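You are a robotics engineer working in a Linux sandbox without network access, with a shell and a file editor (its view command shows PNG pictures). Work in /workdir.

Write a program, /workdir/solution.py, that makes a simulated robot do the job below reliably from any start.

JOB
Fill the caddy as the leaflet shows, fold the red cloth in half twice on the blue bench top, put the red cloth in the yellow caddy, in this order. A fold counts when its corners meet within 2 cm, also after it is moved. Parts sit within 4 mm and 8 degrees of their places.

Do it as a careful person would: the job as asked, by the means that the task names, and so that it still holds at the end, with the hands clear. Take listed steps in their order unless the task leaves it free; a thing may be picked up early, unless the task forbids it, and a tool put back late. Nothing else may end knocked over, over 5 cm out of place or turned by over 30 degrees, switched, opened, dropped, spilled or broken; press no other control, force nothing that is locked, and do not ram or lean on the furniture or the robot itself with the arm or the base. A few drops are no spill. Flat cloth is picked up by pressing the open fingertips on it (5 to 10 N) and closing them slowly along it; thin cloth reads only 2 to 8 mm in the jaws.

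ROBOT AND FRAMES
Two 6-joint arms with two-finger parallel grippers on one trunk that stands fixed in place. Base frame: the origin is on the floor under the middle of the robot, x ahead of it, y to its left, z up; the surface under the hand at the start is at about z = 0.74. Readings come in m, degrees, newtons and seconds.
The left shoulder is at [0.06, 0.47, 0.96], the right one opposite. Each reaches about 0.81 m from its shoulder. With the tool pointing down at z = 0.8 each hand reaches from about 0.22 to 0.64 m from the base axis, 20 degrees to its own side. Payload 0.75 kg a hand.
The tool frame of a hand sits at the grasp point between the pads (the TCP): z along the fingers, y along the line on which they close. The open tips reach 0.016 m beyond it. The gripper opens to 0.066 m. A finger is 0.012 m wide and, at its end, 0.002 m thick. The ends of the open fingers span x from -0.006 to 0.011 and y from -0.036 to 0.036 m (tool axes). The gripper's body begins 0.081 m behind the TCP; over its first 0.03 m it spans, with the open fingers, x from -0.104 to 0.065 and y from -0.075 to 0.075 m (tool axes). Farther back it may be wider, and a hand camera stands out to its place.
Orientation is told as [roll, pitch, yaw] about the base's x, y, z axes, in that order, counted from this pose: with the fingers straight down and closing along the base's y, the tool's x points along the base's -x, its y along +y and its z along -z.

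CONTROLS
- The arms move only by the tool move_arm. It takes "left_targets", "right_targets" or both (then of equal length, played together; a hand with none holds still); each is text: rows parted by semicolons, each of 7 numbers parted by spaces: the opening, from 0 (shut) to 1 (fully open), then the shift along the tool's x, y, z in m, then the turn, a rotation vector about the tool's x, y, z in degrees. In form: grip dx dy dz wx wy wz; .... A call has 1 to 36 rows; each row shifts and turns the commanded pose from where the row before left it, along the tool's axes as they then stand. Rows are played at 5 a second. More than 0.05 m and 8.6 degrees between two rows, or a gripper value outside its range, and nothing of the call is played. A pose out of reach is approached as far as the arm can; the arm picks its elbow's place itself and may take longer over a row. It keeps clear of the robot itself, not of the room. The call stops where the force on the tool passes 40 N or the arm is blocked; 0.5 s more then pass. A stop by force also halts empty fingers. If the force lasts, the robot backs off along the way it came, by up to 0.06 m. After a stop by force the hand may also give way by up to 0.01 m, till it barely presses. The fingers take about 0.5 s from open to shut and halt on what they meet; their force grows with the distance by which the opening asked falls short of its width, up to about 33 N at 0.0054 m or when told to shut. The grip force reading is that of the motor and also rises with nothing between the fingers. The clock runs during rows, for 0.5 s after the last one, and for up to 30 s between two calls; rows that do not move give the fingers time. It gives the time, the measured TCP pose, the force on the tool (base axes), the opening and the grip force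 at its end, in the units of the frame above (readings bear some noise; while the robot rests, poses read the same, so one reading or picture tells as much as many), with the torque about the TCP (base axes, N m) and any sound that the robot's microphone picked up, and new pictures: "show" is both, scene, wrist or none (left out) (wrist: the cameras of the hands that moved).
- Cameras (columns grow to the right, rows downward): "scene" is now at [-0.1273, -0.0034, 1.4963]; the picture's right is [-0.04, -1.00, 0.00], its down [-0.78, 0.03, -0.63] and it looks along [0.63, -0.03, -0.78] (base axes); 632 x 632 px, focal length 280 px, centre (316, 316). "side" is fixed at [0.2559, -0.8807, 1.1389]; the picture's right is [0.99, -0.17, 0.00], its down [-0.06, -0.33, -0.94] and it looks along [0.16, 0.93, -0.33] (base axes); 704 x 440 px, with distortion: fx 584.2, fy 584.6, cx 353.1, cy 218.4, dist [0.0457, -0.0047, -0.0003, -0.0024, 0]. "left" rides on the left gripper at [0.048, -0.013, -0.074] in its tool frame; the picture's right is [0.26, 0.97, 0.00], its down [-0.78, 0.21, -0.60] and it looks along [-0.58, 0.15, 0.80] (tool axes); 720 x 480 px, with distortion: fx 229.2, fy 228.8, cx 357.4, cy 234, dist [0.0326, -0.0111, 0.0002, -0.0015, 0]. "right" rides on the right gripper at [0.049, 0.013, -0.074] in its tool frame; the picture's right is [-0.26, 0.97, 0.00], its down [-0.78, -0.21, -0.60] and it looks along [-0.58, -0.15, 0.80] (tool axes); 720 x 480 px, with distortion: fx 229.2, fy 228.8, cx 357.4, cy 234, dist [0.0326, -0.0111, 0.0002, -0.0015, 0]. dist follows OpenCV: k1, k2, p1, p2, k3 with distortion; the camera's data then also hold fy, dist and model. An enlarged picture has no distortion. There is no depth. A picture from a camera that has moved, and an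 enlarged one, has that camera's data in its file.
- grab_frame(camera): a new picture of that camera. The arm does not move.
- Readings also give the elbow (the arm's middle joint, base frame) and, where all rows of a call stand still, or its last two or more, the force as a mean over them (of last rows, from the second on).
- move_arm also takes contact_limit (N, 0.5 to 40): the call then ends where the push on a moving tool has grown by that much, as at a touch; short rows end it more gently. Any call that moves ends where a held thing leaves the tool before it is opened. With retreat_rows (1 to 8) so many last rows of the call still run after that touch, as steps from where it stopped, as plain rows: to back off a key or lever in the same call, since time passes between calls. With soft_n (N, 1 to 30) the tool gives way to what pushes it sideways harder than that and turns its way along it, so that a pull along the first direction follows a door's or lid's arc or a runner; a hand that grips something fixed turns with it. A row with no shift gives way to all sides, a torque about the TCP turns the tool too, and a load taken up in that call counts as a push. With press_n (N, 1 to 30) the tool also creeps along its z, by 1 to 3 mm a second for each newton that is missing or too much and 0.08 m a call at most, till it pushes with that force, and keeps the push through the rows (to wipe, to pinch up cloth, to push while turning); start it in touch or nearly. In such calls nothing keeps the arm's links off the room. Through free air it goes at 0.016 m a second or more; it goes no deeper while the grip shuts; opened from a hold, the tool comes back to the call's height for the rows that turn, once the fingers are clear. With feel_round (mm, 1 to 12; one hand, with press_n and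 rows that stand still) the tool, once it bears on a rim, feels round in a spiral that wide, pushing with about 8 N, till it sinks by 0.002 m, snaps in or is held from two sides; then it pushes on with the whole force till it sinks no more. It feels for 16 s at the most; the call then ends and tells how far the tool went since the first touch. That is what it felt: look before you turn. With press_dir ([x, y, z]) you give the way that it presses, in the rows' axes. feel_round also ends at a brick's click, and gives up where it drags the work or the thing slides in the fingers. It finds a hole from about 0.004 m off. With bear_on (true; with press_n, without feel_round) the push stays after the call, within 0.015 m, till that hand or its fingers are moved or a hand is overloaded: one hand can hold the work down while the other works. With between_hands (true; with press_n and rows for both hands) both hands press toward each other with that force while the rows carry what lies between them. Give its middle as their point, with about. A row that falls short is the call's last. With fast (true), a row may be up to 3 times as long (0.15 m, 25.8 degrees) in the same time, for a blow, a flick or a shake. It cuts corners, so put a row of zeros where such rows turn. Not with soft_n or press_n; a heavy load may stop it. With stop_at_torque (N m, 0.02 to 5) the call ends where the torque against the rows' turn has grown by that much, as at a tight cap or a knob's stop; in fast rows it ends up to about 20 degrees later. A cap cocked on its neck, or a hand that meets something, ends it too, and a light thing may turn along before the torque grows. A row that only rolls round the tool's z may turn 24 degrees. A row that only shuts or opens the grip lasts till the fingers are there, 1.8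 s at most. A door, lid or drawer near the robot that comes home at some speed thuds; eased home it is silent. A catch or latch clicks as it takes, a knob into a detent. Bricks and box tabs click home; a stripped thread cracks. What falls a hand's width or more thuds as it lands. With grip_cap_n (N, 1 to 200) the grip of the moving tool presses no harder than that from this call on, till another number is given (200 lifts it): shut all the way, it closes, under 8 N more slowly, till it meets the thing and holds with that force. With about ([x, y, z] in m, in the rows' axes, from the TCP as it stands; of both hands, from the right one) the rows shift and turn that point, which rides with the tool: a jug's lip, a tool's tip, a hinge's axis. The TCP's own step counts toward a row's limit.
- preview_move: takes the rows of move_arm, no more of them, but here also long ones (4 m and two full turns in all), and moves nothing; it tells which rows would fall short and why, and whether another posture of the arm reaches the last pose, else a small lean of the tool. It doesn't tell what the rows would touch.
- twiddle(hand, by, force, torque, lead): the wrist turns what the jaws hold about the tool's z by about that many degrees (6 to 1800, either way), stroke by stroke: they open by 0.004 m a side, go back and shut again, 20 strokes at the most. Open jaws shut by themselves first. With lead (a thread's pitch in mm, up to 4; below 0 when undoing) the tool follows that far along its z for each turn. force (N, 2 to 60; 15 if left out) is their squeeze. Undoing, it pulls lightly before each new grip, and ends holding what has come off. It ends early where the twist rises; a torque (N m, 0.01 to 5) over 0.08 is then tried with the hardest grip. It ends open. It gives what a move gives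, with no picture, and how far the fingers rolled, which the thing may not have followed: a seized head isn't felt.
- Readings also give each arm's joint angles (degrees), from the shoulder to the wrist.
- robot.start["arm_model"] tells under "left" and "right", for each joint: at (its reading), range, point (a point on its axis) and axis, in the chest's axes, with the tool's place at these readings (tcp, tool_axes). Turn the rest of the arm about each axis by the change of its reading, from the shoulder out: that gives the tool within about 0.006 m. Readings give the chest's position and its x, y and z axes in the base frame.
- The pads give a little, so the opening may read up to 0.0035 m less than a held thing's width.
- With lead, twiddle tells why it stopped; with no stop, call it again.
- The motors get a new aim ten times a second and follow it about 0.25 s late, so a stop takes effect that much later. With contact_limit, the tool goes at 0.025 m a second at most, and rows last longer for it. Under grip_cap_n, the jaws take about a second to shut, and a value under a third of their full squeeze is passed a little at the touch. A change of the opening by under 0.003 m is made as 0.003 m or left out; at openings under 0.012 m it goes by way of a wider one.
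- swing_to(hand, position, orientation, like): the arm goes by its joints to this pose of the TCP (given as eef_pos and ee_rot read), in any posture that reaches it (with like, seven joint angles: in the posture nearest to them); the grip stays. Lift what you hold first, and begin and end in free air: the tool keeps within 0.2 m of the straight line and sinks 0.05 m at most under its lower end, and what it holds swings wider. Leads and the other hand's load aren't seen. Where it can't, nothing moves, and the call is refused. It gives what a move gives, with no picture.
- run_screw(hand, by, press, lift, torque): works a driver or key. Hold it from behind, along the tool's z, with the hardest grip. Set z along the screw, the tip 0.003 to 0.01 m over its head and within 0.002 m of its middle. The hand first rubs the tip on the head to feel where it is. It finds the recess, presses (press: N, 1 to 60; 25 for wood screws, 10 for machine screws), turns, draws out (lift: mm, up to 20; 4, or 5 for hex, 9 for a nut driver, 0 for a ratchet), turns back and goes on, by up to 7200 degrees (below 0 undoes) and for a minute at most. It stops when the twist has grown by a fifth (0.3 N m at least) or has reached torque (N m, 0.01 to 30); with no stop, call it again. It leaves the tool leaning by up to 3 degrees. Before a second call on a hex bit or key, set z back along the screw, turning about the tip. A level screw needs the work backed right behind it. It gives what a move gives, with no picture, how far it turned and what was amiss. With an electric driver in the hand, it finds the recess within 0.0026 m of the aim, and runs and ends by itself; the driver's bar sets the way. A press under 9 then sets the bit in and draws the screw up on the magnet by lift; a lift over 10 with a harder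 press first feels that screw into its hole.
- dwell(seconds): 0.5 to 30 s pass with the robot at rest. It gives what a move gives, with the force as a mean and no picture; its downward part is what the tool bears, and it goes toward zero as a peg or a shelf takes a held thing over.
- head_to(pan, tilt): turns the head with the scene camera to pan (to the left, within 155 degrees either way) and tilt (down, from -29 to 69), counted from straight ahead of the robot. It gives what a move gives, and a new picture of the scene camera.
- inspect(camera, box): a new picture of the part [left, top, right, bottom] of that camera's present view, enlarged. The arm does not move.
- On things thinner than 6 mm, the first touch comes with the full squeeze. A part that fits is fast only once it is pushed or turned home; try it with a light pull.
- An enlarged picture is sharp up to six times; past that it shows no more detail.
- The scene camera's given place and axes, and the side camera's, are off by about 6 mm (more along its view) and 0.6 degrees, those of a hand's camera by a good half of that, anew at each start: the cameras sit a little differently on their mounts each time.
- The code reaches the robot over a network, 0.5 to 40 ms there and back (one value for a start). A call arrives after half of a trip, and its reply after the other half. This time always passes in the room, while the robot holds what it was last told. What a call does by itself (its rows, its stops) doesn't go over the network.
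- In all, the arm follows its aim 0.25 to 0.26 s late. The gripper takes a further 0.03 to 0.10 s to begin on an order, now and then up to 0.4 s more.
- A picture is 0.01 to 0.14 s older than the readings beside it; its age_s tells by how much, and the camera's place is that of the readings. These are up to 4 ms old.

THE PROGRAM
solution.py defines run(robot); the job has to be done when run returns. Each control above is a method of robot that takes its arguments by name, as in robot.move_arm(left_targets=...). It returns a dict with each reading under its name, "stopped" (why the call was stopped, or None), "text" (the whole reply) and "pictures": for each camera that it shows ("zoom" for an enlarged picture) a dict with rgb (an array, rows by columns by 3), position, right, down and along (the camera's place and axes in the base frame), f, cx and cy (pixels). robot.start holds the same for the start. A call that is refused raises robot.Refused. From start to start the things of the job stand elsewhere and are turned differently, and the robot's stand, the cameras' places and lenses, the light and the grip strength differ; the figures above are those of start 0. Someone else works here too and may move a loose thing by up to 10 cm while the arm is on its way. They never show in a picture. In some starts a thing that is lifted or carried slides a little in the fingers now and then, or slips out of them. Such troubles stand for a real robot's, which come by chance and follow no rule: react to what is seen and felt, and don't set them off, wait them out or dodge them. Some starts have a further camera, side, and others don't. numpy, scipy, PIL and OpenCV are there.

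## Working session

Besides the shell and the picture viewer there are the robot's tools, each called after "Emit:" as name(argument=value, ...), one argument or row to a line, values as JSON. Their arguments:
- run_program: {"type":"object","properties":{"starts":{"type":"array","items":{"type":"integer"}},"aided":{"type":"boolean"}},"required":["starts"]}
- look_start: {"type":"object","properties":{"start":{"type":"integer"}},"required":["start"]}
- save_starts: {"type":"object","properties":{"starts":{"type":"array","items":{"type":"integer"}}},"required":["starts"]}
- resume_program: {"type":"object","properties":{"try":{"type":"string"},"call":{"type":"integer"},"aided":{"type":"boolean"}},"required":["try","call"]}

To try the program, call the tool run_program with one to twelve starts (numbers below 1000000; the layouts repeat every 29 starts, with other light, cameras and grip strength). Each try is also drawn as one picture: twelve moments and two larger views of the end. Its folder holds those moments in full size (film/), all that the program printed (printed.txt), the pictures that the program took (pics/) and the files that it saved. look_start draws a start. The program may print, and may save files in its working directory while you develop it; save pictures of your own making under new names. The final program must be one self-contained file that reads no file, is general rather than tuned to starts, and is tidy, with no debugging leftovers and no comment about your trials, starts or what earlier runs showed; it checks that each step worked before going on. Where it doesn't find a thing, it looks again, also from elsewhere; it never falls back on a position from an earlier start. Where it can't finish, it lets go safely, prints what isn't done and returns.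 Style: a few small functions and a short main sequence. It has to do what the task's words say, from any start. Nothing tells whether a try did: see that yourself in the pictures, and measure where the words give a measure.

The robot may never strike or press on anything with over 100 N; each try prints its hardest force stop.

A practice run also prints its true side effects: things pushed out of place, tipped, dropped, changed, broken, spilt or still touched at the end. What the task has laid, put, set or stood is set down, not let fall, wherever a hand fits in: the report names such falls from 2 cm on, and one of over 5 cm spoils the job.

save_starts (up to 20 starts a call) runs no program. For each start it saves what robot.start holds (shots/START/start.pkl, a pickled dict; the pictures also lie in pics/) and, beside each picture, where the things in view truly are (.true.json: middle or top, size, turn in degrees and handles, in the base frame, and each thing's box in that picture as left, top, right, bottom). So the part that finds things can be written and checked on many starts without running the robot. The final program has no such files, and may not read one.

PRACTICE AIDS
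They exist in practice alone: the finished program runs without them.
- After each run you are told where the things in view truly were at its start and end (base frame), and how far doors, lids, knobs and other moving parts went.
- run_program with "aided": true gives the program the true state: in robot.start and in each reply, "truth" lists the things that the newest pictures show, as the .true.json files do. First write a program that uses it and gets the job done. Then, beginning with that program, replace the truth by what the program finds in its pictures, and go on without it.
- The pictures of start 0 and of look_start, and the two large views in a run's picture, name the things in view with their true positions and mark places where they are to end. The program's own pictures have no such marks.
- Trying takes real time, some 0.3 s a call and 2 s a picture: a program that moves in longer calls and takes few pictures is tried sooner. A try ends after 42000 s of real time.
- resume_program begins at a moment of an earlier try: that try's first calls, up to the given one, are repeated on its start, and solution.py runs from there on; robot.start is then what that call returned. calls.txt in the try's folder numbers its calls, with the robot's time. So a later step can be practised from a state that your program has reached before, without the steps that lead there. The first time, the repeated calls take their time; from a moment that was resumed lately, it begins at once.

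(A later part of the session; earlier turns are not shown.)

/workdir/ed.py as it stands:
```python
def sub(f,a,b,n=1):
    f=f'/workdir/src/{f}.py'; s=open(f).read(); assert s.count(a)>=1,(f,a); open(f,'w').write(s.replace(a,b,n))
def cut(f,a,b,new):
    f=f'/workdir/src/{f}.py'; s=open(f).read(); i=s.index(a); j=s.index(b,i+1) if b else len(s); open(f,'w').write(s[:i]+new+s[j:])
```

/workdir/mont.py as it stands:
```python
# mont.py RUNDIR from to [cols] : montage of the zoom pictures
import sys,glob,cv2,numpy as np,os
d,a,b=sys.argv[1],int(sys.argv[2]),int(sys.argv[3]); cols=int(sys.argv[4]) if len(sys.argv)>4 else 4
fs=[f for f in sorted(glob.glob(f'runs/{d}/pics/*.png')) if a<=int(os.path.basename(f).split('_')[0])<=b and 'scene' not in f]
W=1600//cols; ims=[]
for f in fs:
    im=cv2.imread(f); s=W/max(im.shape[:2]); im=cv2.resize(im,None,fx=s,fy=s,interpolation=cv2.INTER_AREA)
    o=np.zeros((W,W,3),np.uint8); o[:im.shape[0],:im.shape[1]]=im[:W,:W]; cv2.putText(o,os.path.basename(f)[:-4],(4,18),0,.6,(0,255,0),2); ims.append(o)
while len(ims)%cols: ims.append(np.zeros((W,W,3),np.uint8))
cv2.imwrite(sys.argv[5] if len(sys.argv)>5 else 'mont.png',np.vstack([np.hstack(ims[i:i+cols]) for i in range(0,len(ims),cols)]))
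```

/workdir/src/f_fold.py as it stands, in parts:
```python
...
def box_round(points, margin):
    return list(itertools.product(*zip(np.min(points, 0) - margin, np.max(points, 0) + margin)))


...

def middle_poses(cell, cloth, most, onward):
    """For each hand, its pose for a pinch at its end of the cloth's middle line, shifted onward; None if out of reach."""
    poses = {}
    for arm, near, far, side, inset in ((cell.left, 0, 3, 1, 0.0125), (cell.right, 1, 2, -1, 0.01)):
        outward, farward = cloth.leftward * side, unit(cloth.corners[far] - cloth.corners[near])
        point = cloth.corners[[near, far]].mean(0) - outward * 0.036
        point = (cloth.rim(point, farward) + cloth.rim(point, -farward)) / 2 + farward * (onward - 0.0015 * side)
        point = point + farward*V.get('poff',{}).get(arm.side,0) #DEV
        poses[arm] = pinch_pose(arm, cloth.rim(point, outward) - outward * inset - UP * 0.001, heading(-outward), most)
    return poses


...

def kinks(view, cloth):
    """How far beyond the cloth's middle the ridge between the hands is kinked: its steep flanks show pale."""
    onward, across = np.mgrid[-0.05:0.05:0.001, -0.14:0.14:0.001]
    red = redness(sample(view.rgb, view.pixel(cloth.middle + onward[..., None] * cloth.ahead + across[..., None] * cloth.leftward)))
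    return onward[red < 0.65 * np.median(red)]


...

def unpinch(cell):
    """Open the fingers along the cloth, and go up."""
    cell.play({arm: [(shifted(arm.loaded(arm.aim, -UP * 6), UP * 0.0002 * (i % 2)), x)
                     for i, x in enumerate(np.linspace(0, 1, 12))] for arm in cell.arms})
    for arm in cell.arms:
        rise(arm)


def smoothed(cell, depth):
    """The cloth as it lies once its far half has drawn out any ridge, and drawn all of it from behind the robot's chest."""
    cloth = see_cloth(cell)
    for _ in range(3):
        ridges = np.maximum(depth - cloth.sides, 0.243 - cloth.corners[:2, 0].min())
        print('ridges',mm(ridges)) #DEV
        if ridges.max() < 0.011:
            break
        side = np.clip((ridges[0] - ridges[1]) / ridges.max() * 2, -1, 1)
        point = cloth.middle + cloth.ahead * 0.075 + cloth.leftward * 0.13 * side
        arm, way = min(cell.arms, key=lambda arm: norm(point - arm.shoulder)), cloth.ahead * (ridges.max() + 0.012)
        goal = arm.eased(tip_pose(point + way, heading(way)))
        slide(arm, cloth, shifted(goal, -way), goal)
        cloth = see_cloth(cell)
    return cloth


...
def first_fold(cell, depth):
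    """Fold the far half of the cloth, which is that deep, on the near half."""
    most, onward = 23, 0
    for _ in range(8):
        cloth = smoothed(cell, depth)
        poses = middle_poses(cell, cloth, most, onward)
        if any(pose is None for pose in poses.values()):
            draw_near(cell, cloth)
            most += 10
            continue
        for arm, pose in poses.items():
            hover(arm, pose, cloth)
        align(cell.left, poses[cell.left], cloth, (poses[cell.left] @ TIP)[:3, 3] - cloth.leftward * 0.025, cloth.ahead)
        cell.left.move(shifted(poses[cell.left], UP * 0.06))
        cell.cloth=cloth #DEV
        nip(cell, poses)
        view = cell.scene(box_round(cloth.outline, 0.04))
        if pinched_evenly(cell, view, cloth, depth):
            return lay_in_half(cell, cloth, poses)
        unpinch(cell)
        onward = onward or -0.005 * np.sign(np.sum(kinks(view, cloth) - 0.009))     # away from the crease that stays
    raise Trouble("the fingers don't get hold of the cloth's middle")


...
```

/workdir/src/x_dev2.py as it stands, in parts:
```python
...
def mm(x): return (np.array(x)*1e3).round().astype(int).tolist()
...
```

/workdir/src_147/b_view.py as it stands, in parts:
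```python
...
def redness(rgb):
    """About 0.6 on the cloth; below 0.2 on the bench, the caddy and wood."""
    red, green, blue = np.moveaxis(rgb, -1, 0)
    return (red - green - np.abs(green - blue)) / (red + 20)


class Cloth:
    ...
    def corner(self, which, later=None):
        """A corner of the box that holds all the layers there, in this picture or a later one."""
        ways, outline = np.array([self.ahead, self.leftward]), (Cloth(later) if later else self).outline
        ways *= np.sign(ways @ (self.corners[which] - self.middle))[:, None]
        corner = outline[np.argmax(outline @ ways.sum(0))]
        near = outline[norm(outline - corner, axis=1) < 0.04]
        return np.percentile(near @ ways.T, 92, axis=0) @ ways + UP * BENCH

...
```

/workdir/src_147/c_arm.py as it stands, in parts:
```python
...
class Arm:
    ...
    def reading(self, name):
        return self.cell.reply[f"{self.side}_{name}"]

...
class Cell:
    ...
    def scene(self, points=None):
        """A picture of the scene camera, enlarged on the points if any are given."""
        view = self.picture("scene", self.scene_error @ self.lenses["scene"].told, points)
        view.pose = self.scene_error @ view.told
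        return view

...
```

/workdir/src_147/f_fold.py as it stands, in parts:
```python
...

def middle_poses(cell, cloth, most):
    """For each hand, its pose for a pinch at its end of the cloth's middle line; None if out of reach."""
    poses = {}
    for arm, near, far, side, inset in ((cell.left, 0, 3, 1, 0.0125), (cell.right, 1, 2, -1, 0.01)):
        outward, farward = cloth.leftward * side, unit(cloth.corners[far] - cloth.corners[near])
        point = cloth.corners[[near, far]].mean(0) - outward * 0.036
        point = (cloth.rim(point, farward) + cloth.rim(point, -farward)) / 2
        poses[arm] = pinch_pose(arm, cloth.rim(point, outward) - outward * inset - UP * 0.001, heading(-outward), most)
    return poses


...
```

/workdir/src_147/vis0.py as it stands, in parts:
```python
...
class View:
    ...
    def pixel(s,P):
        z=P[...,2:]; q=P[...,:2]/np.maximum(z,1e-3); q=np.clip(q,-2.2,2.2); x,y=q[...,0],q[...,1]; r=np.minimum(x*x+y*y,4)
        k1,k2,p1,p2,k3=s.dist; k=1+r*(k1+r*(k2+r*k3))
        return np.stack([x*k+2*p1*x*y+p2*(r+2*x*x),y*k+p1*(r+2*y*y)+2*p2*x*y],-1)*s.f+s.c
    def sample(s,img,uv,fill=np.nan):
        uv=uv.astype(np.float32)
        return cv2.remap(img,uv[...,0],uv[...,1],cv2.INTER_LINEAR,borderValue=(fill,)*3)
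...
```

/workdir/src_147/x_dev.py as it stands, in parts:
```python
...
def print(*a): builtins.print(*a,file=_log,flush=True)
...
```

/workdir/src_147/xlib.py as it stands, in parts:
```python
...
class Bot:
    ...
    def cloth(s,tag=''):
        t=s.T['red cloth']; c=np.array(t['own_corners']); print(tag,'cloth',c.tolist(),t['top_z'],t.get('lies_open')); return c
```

```bash
cd /workdir && cat src/d_fill.py src/g_main.py
```

```text
# ---------------------------------------------------------------- filling the caddy

CARRY = 0.135                       # how far a part is lifted to pass over the others
BODY = list(itertools.product(np.linspace(-0.11, 0.07, 13), np.linspace(-0.08, 0.08, 12), [-0.081]))   # the gripper's underside


def corners_round(part, pose, margin):
    reach = part.radius + margin
    return apply(pose, list(itertools.product((-reach, reach), (-reach, reach), (-0.01, part.height + 0.005))))


def seat(caddy, part):
    """A part's pose in its hole."""
    return caddy @ frame(origin=(*HOLES[part.name][:2], FLOOR))


def grasp(part, foot, yaw, tilt):
    return tool_pose(foot + UP * part.grip, yaw, tilt)


def placing(goal, grip, yaw):
    """The tool's pose, at about that yaw, that puts a part on the goal; grip is the tool's pose in the part's frame."""
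    return goal @ frame(turn(UP * (yaw + np.pi / 2 - heading((goal @ grip)[:, 1])))) @ grip


def approach(arm, hand):
    """Two poses on the way to a grip: high over the parts, and just behind it."""
    hover = hand @ frame(origin=(0, 0, -0.055))
    return arm.raised(hover, max(0.06, BENCH + 0.2 - hover[2, 3])), hover


def work_area(cell):
    y = cell.caddy[1, 3]
    return np.array(list(itertools.product((0.2, 0.7), (y - 0.36, y + 0.5), (BENCH, BENCH + 0.12))))


def overview(cell):
    """A scene picture of the work area; if the caddy has been moved, it is found anew."""
    cell.clear()
    if abs(cell.reply["head pan, tilt"][0]) > 5:
        cell.turn_head(0)
    view, corners = cell.scene(work_area(cell)), caddy_corners(cell.caddy)
    eye, _, met = fit_caddy(view, cell.caddy, (0.003, 0.005))
    keep('over',view,cell.right,PARTS[0],T=dict(TRUTH),G=getattr(cell,'G',None)) #DEV
    print('over',met.sum(),np.abs(view.pixel(corners, eye) - view.pixel(corners)).max().round(1)) #DEV
    if met.sum() < 80 or np.abs(view.pixel(corners, eye) - view.pixel(corners)).max() > 3:
        survey(cell)
        view = cell.scene(work_area(cell))
    return view


def lookouts(cell, view):
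    """Pictures to search in, each with its camera: the scene's, then the hands' from above."""
    yield view, cell.scene
    for arm, aside, tilt in ((cell.right, 0, 15), (cell.left, 0.35, 15), (cell.right, 0.05, -10)):
        y = np.clip(cell.caddy[1, 3] + aside, arm.shoulder[1] - 0.4, arm.shoulder[1] + 0.4)
        arm.swing(arm.raised(tool_pose((0.3, y, 1.1), 0, rad(tilt)), 0))
        yield arm.look(work_area(cell)), arm.look
        arm.park()


def seated(cell, part):
    """Whether a part shows where it belongs: its cap to the scene camera, or else its outline to any."""
    goal = seat(cell.caddy, part)
    print('seated',part.name,round(cap_cover(cell.scene(corners_round(part, goal, 0.03)), part, goal),2),err(cell,part,goal)) #DEV
    for _, camera in lookouts(cell, None):
        view = camera(corners_round(part, goal, 0.03))
        if camera == cell.scene and cap_cover(view, part, goal) > 0.3:
            return True
        pose, share = fit_part(view, part, goal, (0.004, 0.004, 0.003, 0.003, 0.003))
        print('  outline',round(share,2),round(cap_cover(view, part, pose),2)) #DEV
        if share > 0.42 and cap_cover(view, part, pose) > 0.1:
            return True
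    return False


def candidates(cell, scene, part):
    """Poses in which a part seems to stand, or else to lie, each with the share of its edges that were met."""
    for attitudes, spread, leans in ((UPRIGHT, (0.012, 0.012, 0.003), (0.003, 0.06)), (LYING, (0.003, 0.008, 0.008), [0.1])):
        for view, camera in lookouts(cell, scene):
            for guess in find_part(view, part, attitudes):
                close = camera(corners_round(part, guess, 0.03))
                for lean in leans:
                    pose, share = fit_part(close, part, guess, (*spread, lean, lean))
                    keep('cand',close,cell.right,part,fit=pose,guess=guess,G=getattr(cell,'G',None)) #DEV
                    print('cand',part.name,lean,round(share,2),pose[:3,3],pose[:3,2]) #DEV
                    if share > 0.47 and plausible(close, part, pose):
                        yield settled(close, part, pose), share


def locate(cell, scene, part, tried):
    """A part's pose, or None. Faint candidates, and those tried in vain, count only if no better one turns up."""
    best, merit = None, 0
    for pose, share in candidates(cell, scene, part):
        share -= 0.13 * sum(norm((pose - other)[:3, 3]) < 0.03 and abs(pose - other)[2, 2] < 0.5 for other in tried)
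        if share > merit:
            best, merit = pose, share
        if merit > 0.55:
            break
    cell.clear()
    return best


def awkwardness(arm, part, foot, yaw, tilt):
    """How awkward it is to hold a standing part in this way; inf if the arm can't."""
    pose = grasp(part, foot, yaw, tilt)
    swerve, stretch = np.arccos(np.cos(yaw - arm.bearing(foot))), arm.stretch(shifted(pose, UP * 0.04))
    bend = arm.bend(pose)
    if swerve > rad(160) - 2 * tilt * (tilt > rad(20)) or not 0.2 + 0.25 * np.sin(tilt) < stretch <= STRETCH or bend < 0.2:
        return np.inf
    to_eye = unit(((pose @ arm.mount)[:3, 3] - foot)[:2])
    ways = [(seat(arm.cell.caddy, other)[:3, 3] - foot)[:2] for other in PARTS[:PARTS.index(part)]]
    hidden = any(norm(way) < 0.055 and unit(way) @ to_eye > 0.7 for way in ways)
    strain = 10 * max(0, stretch - 0.555) + 2 * max(0, 0.35 - bend)
    return tilt + swerve * (0.05 + tilt) + strain + hidden


def plan(arm, part, start, goal, tilts):
    """The least awkward way to move a part between two points: the tool's pose in the part's frame and its yaw
    at the goal. None if there is no way."""
    yaws, ways = rad(np.arange(0, 360, 10)), []
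    for tilt in rad(tilts):
        costs = np.array([[awkwardness(arm, part, foot, yaw, tilt) for yaw in yaws] for foot in (start, goal)])
        ways.append((costs.min(1).sum(), tilt, *yaws[costs.argmin(1)]))
    cost, tilt, yaw, end_yaw = min(ways)
    return (grasp(part, 0, yaw, tilt), end_yaw) if cost < np.inf else None


def free_spots(cell, view):
    """Points of the bench and of the caddy's bay with nothing near them."""
    tones = colours(view)
    bench = np.array(list(itertools.product(np.arange(0.28, 0.56, 0.02), np.arange(-0.7, 0.3, 0.02), [BENCH])))
    bay = apply(cell.caddy, list(itertools.product((-0.09, -0.06, -0.03), (-0.08, -0.04, 0, 0.04, 0.08), [FLOOR])))
    round_them = [along(angle) * reach for angle in rad(np.arange(0, 360, 20)) for reach in (0.01, 0.022, 0.034)]
    return np.concatenate([spots[sample(np.float32(tones == colour), view.pixel(spots[:, None] + round_them)).min(1) > 0.5]
                           for spots, colour in ((bench, "bench"), (bay, "yellow"))])


def choose_move(cell, spots, part, foot):
    """Arm, goal, grip and last yaw for a standing part: into the hole if that can be done, else to a better place."""
    goal = seat(cell.caddy, part)
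    for arm in (cell.right, cell.left):
        way = plan(arm, part, foot, goal[:3, 3], range(0, 31, 5))
        if way and (arm is cell.right or arm.stretch(placing(goal, *way)) < 0.56):
            return arm, goal, *way
    top = UP * (part.grip + 0.04)
    arm = min(cell.arms, key=lambda arm: arm.least_tilt(foot + top) + (arm is cell.left) * 0.1)

    def by_way_of(spot):
        """The lean that the move to a spot needs, and how awkward it is to set down there and to take up again."""
        tilt, again = max(arm.least_tilt(at + top) for at in (foot, spot)), cell.right.least_tilt(spot + top)
        if tilt + again == np.inf:
            return np.inf, tilt
        return (min(awkwardness(arm, part, spot, arm.bearing(spot) + swerve, tilt) for swerve in (-0.5, 0, 0.5))
                + 2 * awkwardness(cell.right, part, spot, cell.right.bearing(spot), again)
                + 0.2 * norm(spot - foot) + 5 * max(0, 0.33 - spot[0])), tilt

    costs, tilts = np.reshape([by_way_of(spot) for spot in spots], (-1, 2)).T
    for i in np.argsort(costs)[:np.isfinite(costs).sum()]:
        way = plan(arm, part, foot, spots[i], np.degrees(tilts[i]) + np.arange(0, 7, 2))
        if way:
            return arm, frame(origin=spots[i]), *way
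    raise Trouble(f"no arm can move the {part.name}")


def choose_rescue(cell, spots, part, pose, view):
    """The same for a part that has fallen over. Leaning fingers stand it up by its cap;
    where they have no room, it is first taken by its body and laid elsewhere."""
    busy = view.blank(np.float32(~np.isin(colours(view), ("bench", "yellow"))), Cloth(view).outline)
    busy = cv2.blur(view.blank(busy, corners_round(part, pose, 0.005)), (7, 7))
    by_cap = [tip_pose((0.6 * part.cap_radius, 0, part.cap_foot + 0.004), 0, tilt) for tilt in rad([60, 70])]
    by_body = [tip_pose((0.6 * part.radius, 0, 0.6 * part.shoulder), 0, tilt, roll)
               for tilt in rad([90, 70, 110]) for roll in (0, np.pi)]
    places = [frame(turn(UP * yaw), spot) for spot in sorted(spots, key=lambda spot: norm(spot - pose[:3, 3]))
              for yaw in rad(np.arange(0, 360, 15))]

    def works(arm, hand):
        body = apply(hand, BODY)
        crowded = (sample(busy, view.pixel(body)[None])[0] > 0.5) & (body[:, 2] < BENCH + 0.095)
        return not crowded.any() and all(map(arm.manages, (hand, *approach(arm, hand), arm.raised(hand, CARRY))))

    def beds(arm):
        for place in places:
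            near = [place @ frame(LYING[i]) @ frame(origin=(-part.radius, 0, -part.height / 2)) for i in (0, -2, 2)]
            ends = apply(near[0], [UP * 0, UP * part.height])
            if norm(spots[:, None] - ends, axis=2).min(0).max() < 0.027 and all(works(arm, bed @ by_cap[1]) for bed in near):
                yield near[0]

    for grip, arm in itertools.product(by_cap + by_body, (cell.right, cell.left)):
        if works(arm, pose @ grip):
            for goal in places if grip[2, 3] > part.shoulder else beds(arm):
                if works(arm, goal @ grip):
                    return arm, goal, grip, heading((goal @ grip)[:, 1]) - np.pi / 2
    raise Trouble(f"no arm can pick up the fallen {part.name}")


def take(arm, part, pose, grip):
    """Grip a part, with the tool at that pose in its frame, and lift it."""
    high, hover = approach(arm, pose @ grip)
    width = 2 * (part.cap_radius if grip[2, 3] > part.shoulder else part.radius)
    arm.swing(high)
    arm.grip = width / 0.066 + 0.33
    arm.move(hover)
    view = arm.look(corners_round(part, pose, 0.025))
    seen, share = fit_near(view, part, pose)
    keep('take',view,arm,part,fit=seen,guess=pose) #DEV
    print('take',part.name,arm.side,round(share,2),(gap(pose,seen)*U).round(1)) #DEV
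    if share < 0.45:
        raise Trouble(f"the {part.name} is no longer there")
    goal = settled(view, part, seen) @ grip @ frame(origin=(-0.0015, 0, 0))
    arm.move(goal @ frame(origin=(0, 0, -0.012)), step=0.02)
    arm.settle(goal, 0.0025, 3)
    arm.jaws(*np.arange(arm.grip - 0.07, (width - 0.002) / 0.066, -0.055), 0, 0, grip_cap_n=25)
    say(arm,'shut',goal) #DEV
    if not width - 0.005 < arm.reading("finger_gap") < 2 * part.radius + 0.004:
        raise Trouble(f"the fingers missed the {part.name}")
    hand = arm.hand()
    arm.held = inv(hand) @ settled(view, part, seen)
    arm.move(shifted(hand, UP * 0.034), arm.raised(hand, CARRY), step=0.015)


def sight_held(arm, part, sightings, hole=()):
    """Measure how the part lies in the fingers, in a picture that also holds the points round its hole.
    Reflections and edges behind it can mislead, so of the weighted sightings the one nearest to the others counts."""
    hand, weight = arm.hand(), 1
    view = arm.look([*corners_round(part, hand @ arm.held, 0.02), *hole])
    pose, share = fit_part(view, part, hand @ arm.held, (0.004, 0.004, 0.004, 0.03, 0.03))
    slid, more = max((fit_part(view, part, hand @ arm.held, (0.008, 0.008, 0.02, lean, lean)) for lean in (0.03, 0.25)),
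                     key=lambda fit: fit[1])
    print('held',TRUTH.get(N[part.name],{}).get('tilt'),round(share,2),round(more,2),(twist(inv(hand@arm.held)@pose)*U).round(1),(twist(inv(hand@arm.held)@slid)*U).round(1),'foot',(apply(inv(hand),pose[:3,3])*1e3).round(1),'cap',(apply(inv(hand)@pose,UP*part.grip)*1e3).round(1)) #DEV
    if max(share, more) < 0.45:
        raise Trouble(f"the {part.name} isn't seen in the fingers")
    if more > share + 0.12:
        pose, sightings[:] = slid, [(inv(hand) @ slid, 0)]
    if part.shiny and len(hole):
        pose, clearness = fit_foot(view, part, pose, (hand @ sightings[-1][0])[:3, 3])
        print('  foot',round(clearness,2),(apply(inv(hand),pose[:3,3])*1e3).round(1)) #DEV
        weight = (clearness / 0.085) ** 2
    keep('held',view,arm,part,fit=pose,guess=hand@arm.held) #DEV
    sightings.insert(0, (inv(hand) @ pose, weight))
    arm.held = min((held for held, _ in sightings),
                   key=lambda held: sum(weight * norm((held - other)[:3, 3]) for other, weight in sightings))
    return view


def sight_hole(arm, part, goal, sightings):
    """Look at the held part over the caddy. Gives its seat as the arm would go to it, if enough of the caddy shows."""
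    caddy = arm.cell.caddy
    view = sight_held(arm, part, sightings, corners_round(part, seat(caddy, part), 0.04)[::2] + UP * RIM)
    eye, _, met = fit_caddy(view, caddy)
    print('hole',met.sum(),(gap(view.pose,eye)*U).round(1),((seat(view.pose @ inv(eye) @ caddy, part)-goal)[:3,3]*1e3).round(1)) #DEV
    return seat(view.pose @ inv(eye) @ caddy, part) if met.sum() >= 20 else goal


def hold_over(arm, goal, yaw, height):
    return arm.raised(placing(goal, inv(arm.held), yaw), height)


def lower(arm, goal, mouth):
    """Lower the held part's foot to the goal, or till it meets something; it is brought dead on line
    at the height of the hole's mouth. Gives the height that is left, and the aim at which it barely touched."""
    lagging, foot, light = 0, (arm.hand() @ arm.held)[:3, 3], arm.aim
    for _ in range(40):
        miss, height = goal[:3, 3] - foot, foot[2] - goal[2, 3]
        if height < 0.001 or lagging > 0.0045:
            break
        inside = height < mouth - 0.005
        off_line = 0 < height - mouth < 0.005 and norm(miss[:2]) > 0.0006 and lagging < 0.002
        drop = min(height, 0.005) if inside else 0 if off_line else 0.002
        due = foot + arm.creep(arm.held[:3, 3], np.r_[miss[:2] * (0 if inside else 0.8), -drop])
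        foot, light = (arm.hand() @ arm.held)[:3, 3], arm.aim if lagging < 0.0018 else light
        lagging = max(0, 0.9 * lagging + foot[2] - due[2])
        print('  low',((foot-goal[:3,3])*1e3).round(1),drop,round(lagging*1e3,1),arm.reading('force')) #DEV
    return foot[2] - goal[2, 3], light


def let_go(arm, room):
    """Open by so much, undo any spring of the arm to the side, and withdraw."""
    hand = arm.hand()
    arm.jaws(*np.minimum((np.r_[0.003, 0.007, room] + arm.reading("finger_gap")) / 0.066, 1))
    say(arm,'opened',hand) #DEV
    arm.held = None
    arm.settle(shifted(hand, UP * (arm.hand() - hand)[2, 3]), 0.003, 2)
    arm.move(arm.raised(hand, 0.035), arm.raised(hand, 0.09), step=0.015)


def feel_in(arm, goal):
    """Feel round for the hole with a part that bears on its rim. Gives the height that is left."""
    arm.cell.call("move_arm", **{f"{arm.side}_targets": "0 0 0 0 0 0 0; 0 0 0 0 0 0 0"},
                  press_n=5, feel_round=4, press_dir=(-arm.hand()[2, :3]).tolist())
    arm.aim, arm.stopped = arm.read(), True
    return (arm.hand() @ arm.held - goal)[2, 3]


def insert(arm, part, yaw):
    """Put the held part into its hole."""
    goal, mouth = seat(arm.cell.caddy, part), RIM - FLOOR
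    arm.carry(hold_over(arm, goal, yaw, CARRY))
    for attempt in range(4):
        sightings = [(arm.held, 1)]
        for height in (0.055, 0.035 - 0.004 * attempt, 0.012):
            arm.move(hold_over(arm, goal, yaw, mouth + height), step=0.015)
            goal = sight_hole(arm, part, goal, sightings)
        left, _ = lower(arm, goal, mouth)
        print('left',part.name,round(left*1e3,1)) #DEV
        if 0.008 < left < mouth - 0.006:
            left, _ = lower(arm, goal, mouth)
            print('again',part.name,round(left*1e3,1)) #DEV
        if left > 0.012:
            left = feel_in(arm, goal)
            print('felt-in',part.name,round(left*1e3,1)) #DEV
        if left < 0.012:
            return let_go(arm, 0.011)
        arm.move(arm.raised(arm.hand(), 0.03), step=0.01)
    raise Trouble(f"the {part.name} doesn't go into its hole")


def set_down(arm, part, goal, yaw):
    """Set the held part down on the bench."""
    arm.carry(hold_over(arm, goal, yaw, CARRY))
    sightings = [(arm.held, 1)]
    for height in (0.06, 0.03):
        arm.move(hold_over(arm, goal, yaw, height), step=0.015)
        with contextlib.suppress(Trouble):
            sight_held(arm, part, sightings)
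    arm.move(hold_over(arm, goal, yaw, 0.014), step=0.015)
    _, light = lower(arm, frame(origin=(*(arm.hand() @ arm.held)[:2, 3], goal[2, 3] - 0.003 - 0.017 * goal[2, 2])), -1)
    H0=arm.hand() #DEV
    arm.cell.play({arm: [(light, arm.grip)]})
    say(arm,'eased',H0) #DEV
    if TRUTH: arm.cell.scene(corners_round(part,goal,.03)); print('stood',part.name,err(arm.cell,part,goal)) #DEV
    let_go(arm, 0.028)


def recover(arm, part, spots):
    """After a mishap: stand a part that is still held by its cap on a free spot, and withdraw."""
    with contextlib.suppress(Trouble):
        hand = arm.hand()
        if arm.held is None or arm.reading("finger_gap") < 0.008:
            return let_go(arm, 0.015)
        for spot in sorted(spots, key=lambda spot: norm(spot - hand[:3, 3])):
            goal, grip, yaw = frame(origin=spot), inv(arm.held), arm.bearing(spot)
            if grip[2, 3] > part.shoulder and arm.manages(shifted(placing(goal, grip, yaw), UP * 0.03)):
                arm.move(arm.raised(hand, 0.034), arm.raised(hand, 0.08), step=0.015)
                return set_down(arm, part, goal, yaw)
    withdraw(arm.cell)


def move_on(cell, view, part, pose):
    """Move a part on from a pose. Tells whether it went to its hole."""
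    spots = free_spots(cell, view)
    arm, goal, grip, yaw = (choose_move(cell, spots, part, pose[:3, 3]) if pose[2, 2] > 0.5 else
                            choose_rescue(cell, spots, part, pose, view))
    print('plan',arm.side,goal[:3,3],np.degrees([np.arccos(-grip[2,2]),heading((pose@grip)[:,1])-np.pi/2,yaw]).round(),'LYING'*int(pose[2,2]<.5)) #DEV
    direct = np.allclose(goal, seat(cell.caddy, part))
    try:
        take(arm, part, pose, grip)
        insert(arm, part, yaw) if direct else set_down(arm, part, goal, yaw)
    except Trouble:
        recover(arm, part, spots)
        raise
    return direct


def stow(cell, part):
    """Bring a part into its hole, by way of the bench where no one grip reaches both places. Tells whether it is in."""
    view, tried = overview(cell), []
    for _ in range(7):
        pose, direct = locate(cell, view, part, tried), False
        if pose is None:
            break
        print('loc',part.name,pose[:3,3],err(cell,part,pose)) #DEV
        try:
            direct = move_on(cell, view, part, pose)
        except Trouble as trouble:
            print(f"{trouble}; trying again")
            tried.append(pose)
        view = overview(cell)
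        if direct and seated(cell, part):
            return True
        if len(tried) == 4:
            break
    return False


def fill(cell):
    """Stow the four bottles, then the rest. A part that can't be had is tried again once others are out of its way."""
    left = list(PARTS)
    for part in PARTS[:4] + PARTS * 2:
        if part in left and stow(cell, part):
            left.remove(part)
    if left:
        raise Trouble(f"not in its hole: {', '.join(part.name for part in left)}")


# ---------------------------------------------------------------- the job

def withdraw(cell):
    """Let go safely: what a hand holds is lowered first."""
    for arm in cell.arms:
        with contextlib.suppress(Trouble, cell.robot.Refused):
            drop = (arm.tip() if arm.held is None else (arm.hand() @ arm.held)[:3, 3])[2] - BENCH - 0.01
            if arm.grip == 0 and arm.reading("finger_gap") > 0.001 and drop > 0.01:
                arm.move(arm.eased(shifted(arm.hand(), -UP * drop)), contact_limit=15)
        with contextlib.suppress(Trouble, cell.robot.Refused):
            arm.held = None
            arm.jaws(max(arm.grip, 0.7))
            if arm.tip()[2] < BENCH + 0.15:
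                rise(arm)


def persist(cell, step, *arguments, till=None):
    """Take a step with the cloth, and anew after a mishap; `till` looks whether it has worked."""
    for _ in range(3):
        try:
            outcome = step(cell, *arguments)
            if till is None:
                return outcome
        except Trouble as trouble:
            print(f"{trouble}; trying again")
            withdraw(cell)
        if till and till():
            return
    raise Trouble(f"the step '{step.__name__.replace('_', ' ')}' doesn't work")


def halved(cell, size, side):
    """Whether the cloth, which had that depth and width, is now half as long on one side."""
    cloth = see_cloth(cell)
    seen = np.array([cloth.depth, cloth.width])
    if np.abs(seen - size / (1 + np.eye(2)[side])).max() < 0.035:
        return True
    if np.abs(seen - size).max() < 0.045:
        return False
    raise Trouble("the cloth is out of shape")


def in_bay(cell):
    """Whether the cloth lies in the caddy's bay."""
    cloth = see_cloth(cell)
    cloth_truth(cell,'bay',F=cell.caddy@frame(origin=BAY)) #DEV
    return norm((apply(inv(cell.caddy), cloth.middle) - BAY)[:2]) < 0.07


def fold(cell):
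    flat = see_cloth(cell)
    size = np.array([flat.depth, flat.width])
    persist(cell, first_fold, flat.depth, till=lambda: halved(cell, size, 0))
    cell.more=dict(size=size); save(cell,'fold1') #DEV
    persist(cell, second_fold, persist(cell, Brink, END_GRIP), till=lambda: halved(cell, size / (2, 1), 1))


def put_away(cell):
    """Slide the caddy within the left hand's reach, lay the cloth in it, and slide it back."""
    overview(cell)
    home = cell.caddy
    haul(cell, BERTHS, 0.018)
    try:
        cell.left.doubt[range(12, 15), range(12, 15)] += 0.008 ** 2
        calibrate(cell.left)
        errors = cell.left.errors
        persist(cell, turn_cloth)
        cell.more=dict(home=home,errors=errors); save(cell,'turned') #DEV
        persist(cell, lay_in, persist(cell, Brink, CORNER_GRIP), errors, till=lambda: in_bay(cell))
        save(cell,'laid') #DEV
    finally:
        withdraw(cell)
        haul(cell, [home], 0.026)


def check(cell):
    """Look it all over; a part that has left its hole is put back."""
    missing = [part.name for part in PARTS if not (seated(cell, part) or stow(cell, part))] + ["cloth"] * (not in_bay(cell))
    if missing:
        raise Trouble(f"not seen in the caddy: {', '.join(missing)}")


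def run(robot):
    cell = Cell(robot)
    todo = {"fill the caddy": fill, "fold the cloth": fold, "put the cloth in the caddy": put_away, "check it all": check}
    try:
        _note(robot.start) #DEV
        survey(cell)
        if TRUTH: cell.G=to_scene(cell) #DEV
        for arm in cell.arms:
            calibrate(arm)
            arm.park()
        for name, step in list(todo.items()):
            step(cell)
            del todo[name]
            save(cell,step.__name__) #DEV
        print("The job is done.")
    except Exception as trouble:
        import traceback; print(traceback.format_exc()[-900:]) #DEV
        withdraw(cell)
        print(f"Stopped, because {trouble}. Not done: {', '.join(todo)}.")
```

```bash
cd /workdir && cat > e.py <<'EOF'
from ed import *
F='f_fold'
sub(F,'''def middle_poses(cell, cloth, most, onward):
    """For each hand, its pose for a pinch at its end of the cloth's middle line, shifted onward; None if out of reach."""''','''def middle_poses(cell, cloth, most):
    """For each hand, its pose for a pinch at its end of the cloth's middle line; None if out of reach."""''')
sub(F,"/ 2 + farward * (onward - 0.0015 * side)","/ 2 - farward * 0.0015 * side")
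cut(F,"def kinks(","def unpinch(",'''def kinked(view, cloth):
    """Whether the ridge between the hands has a kink: its steep flanks show pale."""
    onward, across = np.mgrid[-0.05:0.05:0.001, -0.14:0.14:0.001, :1][:2]
    red = redness(sample(view.rgb, view.pixel(cloth.middle + onward * cloth.ahead + across * cloth.leftward)))
    print('kinks',np.sum(red < 0.65 * np.median(red))) #DEV
    return np.sum(red < 0.65 * np.median(red)) >= 300


def pinched_evenly(cell, cloth, depth, most):
    """Whether both hands hold the same ridge of cloth, and have drawn the near corners in by a finger's travel at most."""
    view = cell.scene(box_round(cloth.outline, 0.04))
    drawn = [(cloth.corner(near, view) - cloth.corners[3 - near]) @ cloth.ahead + depth for near in (0, 1)]
    print('drawn',mm(drawn)) #DEV
    return (not kinked(view, cloth) and drawn[0] > 0.012 and max(drawn) < most
            and min(arm.reading("finger_gap") for arm in cell.arms) >= 0.0014)


''')
sub(F,'''    for _ in range(3):
        ridges = np.maximum''','''    for _ in range(2):
        ridges = np.maximum''')
sub(F,"if ridges.max() < 0.011:","if ridges.max() < 0.011 or cloth.corners[:, 0].max() > 0.58:")
sub(F,'''    most, onward = 23, 0
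    for _ in range(8):''','''    lean = 23
    for attempt in range(8):''')
sub(F,"middle_poses(cell, cloth, most, onward)","middle_poses(cell, cloth, lean)")
sub(F,"most += 10","lean += 10")
sub(F,"- cloth.leftward * 0.025, cloth.ahead)","- cloth.leftward * 0.035, cloth.ahead)")
sub(F,'''        view = cell.scene(box_round(cloth.outline, 0.04))
        if pinched_evenly(cell, view, cloth, depth):''','''        if pinched_evenly(cell, cloth, depth, 0.033 + 0.003 * attempt):''')
sub(F,'''        onward = onward or -0.005 * np.sign(np.sum(kinks(view, cloth) - 0.009))     # away from the crease that stays
''','')
EOF
python3 e.py && sed -n '/^def kinked/,/^def lay_in_half/p' src/f_fold.py | head -60; python3 mont.py 147_start310 237 328 5 m1.png; cat runs/147_start310/printed.txt
```

```text
def kinked(view, cloth):
    """Whether the ridge between the hands has a kink: its steep flanks show pale."""
    onward, across = np.mgrid[-0.05:0.05:0.001, -0.14:0.14:0.001, :1][:2]
    red = redness(sample(view.rgb, view.pixel(cloth.middle + onward * cloth.ahead + across * cloth.leftward)))
    print('kinks',np.sum(red < 0.65 * np.median(red))) #DEV
    return np.sum(red < 0.65 * np.median(red)) >= 300


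def pinched_evenly(cell, cloth, depth, most):
    """Whether both hands hold the same ridge of cloth, and have drawn the near corners in by a finger's travel at most."""
    view = cell.scene(box_round(cloth.outline, 0.04))
    drawn = [(cloth.corner(near, view) - cloth.corners[3 - near]) @ cloth.ahead + depth for near in (0, 1)]
    print('drawn',mm(drawn)) #DEV
    return (not kinked(view, cloth) and drawn[0] > 0.012 and max(drawn) < most
            and min(arm.reading("finger_gap") for arm in cell.arms) >= 0.0014)


def unpinch(cell):
    """Open the fingers along the cloth, and go up."""
    cell.play({arm: [(shifted(arm.loaded(arm.aim, -UP * 6), UP * 0.0002 * (i % 2)), x)
                     for i, x in enumerate(np.linspace(0, 1, 12))] for arm in cell.arms})
    for arm in cell.arms:
        rise(arm)


def smoothed(cell, depth):
    """The cloth as it lies once its far half has drawn out any ridge, and drawn all of it from behind the robot's chest."""
    cloth = see_cloth(cell)
    for _ in range(2):
        ridges = np.maximum(depth - cloth.sides, 0.243 - cloth.corners[:2, 0].min())
        print('ridges',mm(ridges)) #DEV
        if ridges.max() < 0.011 or cloth.corners[:, 0].max() > 0.58:
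            break
        side = np.clip((ridges[0] - ridges[1]) / ridges.max() * 2, -1, 1)
        point = cloth.middle + cloth.ahead * 0.075 + cloth.leftward * 0.13 * side
        arm, way = min(cell.arms, key=lambda arm: norm(point - arm.shoulder)), cloth.ahead * (ridges.max() + 0.012)
        goal = arm.eased(tip_pose(point + way, heading(way)))
        slide(arm, cloth, shifted(goal, -way), goal)
        cloth = see_cloth(cell)
    return cloth


def lay_in_half(cell, cloth, poses):
stopped in row 3 (right hand): the force on the tool passed its limit at 43 N (the readings are from after the stop); the commanded pose is now the measured one; trying again
stopped in row 3 (right hand): the force on the tool passed its limit at 40 N (the readings are from after the stop); the commanded pose is now the measured one; trying again
stopped in row 3 (right hand): the force on the tool passed its limit at 47 N (the readings are from after the stop); the commanded pose is now the measured one; trying again
stopped in row 3 (right hand): the force on the tool passed its limit at 40 N (the readings are from after the stop); the commanded pose is now the measured one; trying again
Stopped, because not in its hole: thermometer. Not done: fill the caddy, fold the cloth, put the cloth in the caddy, check it all.
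```

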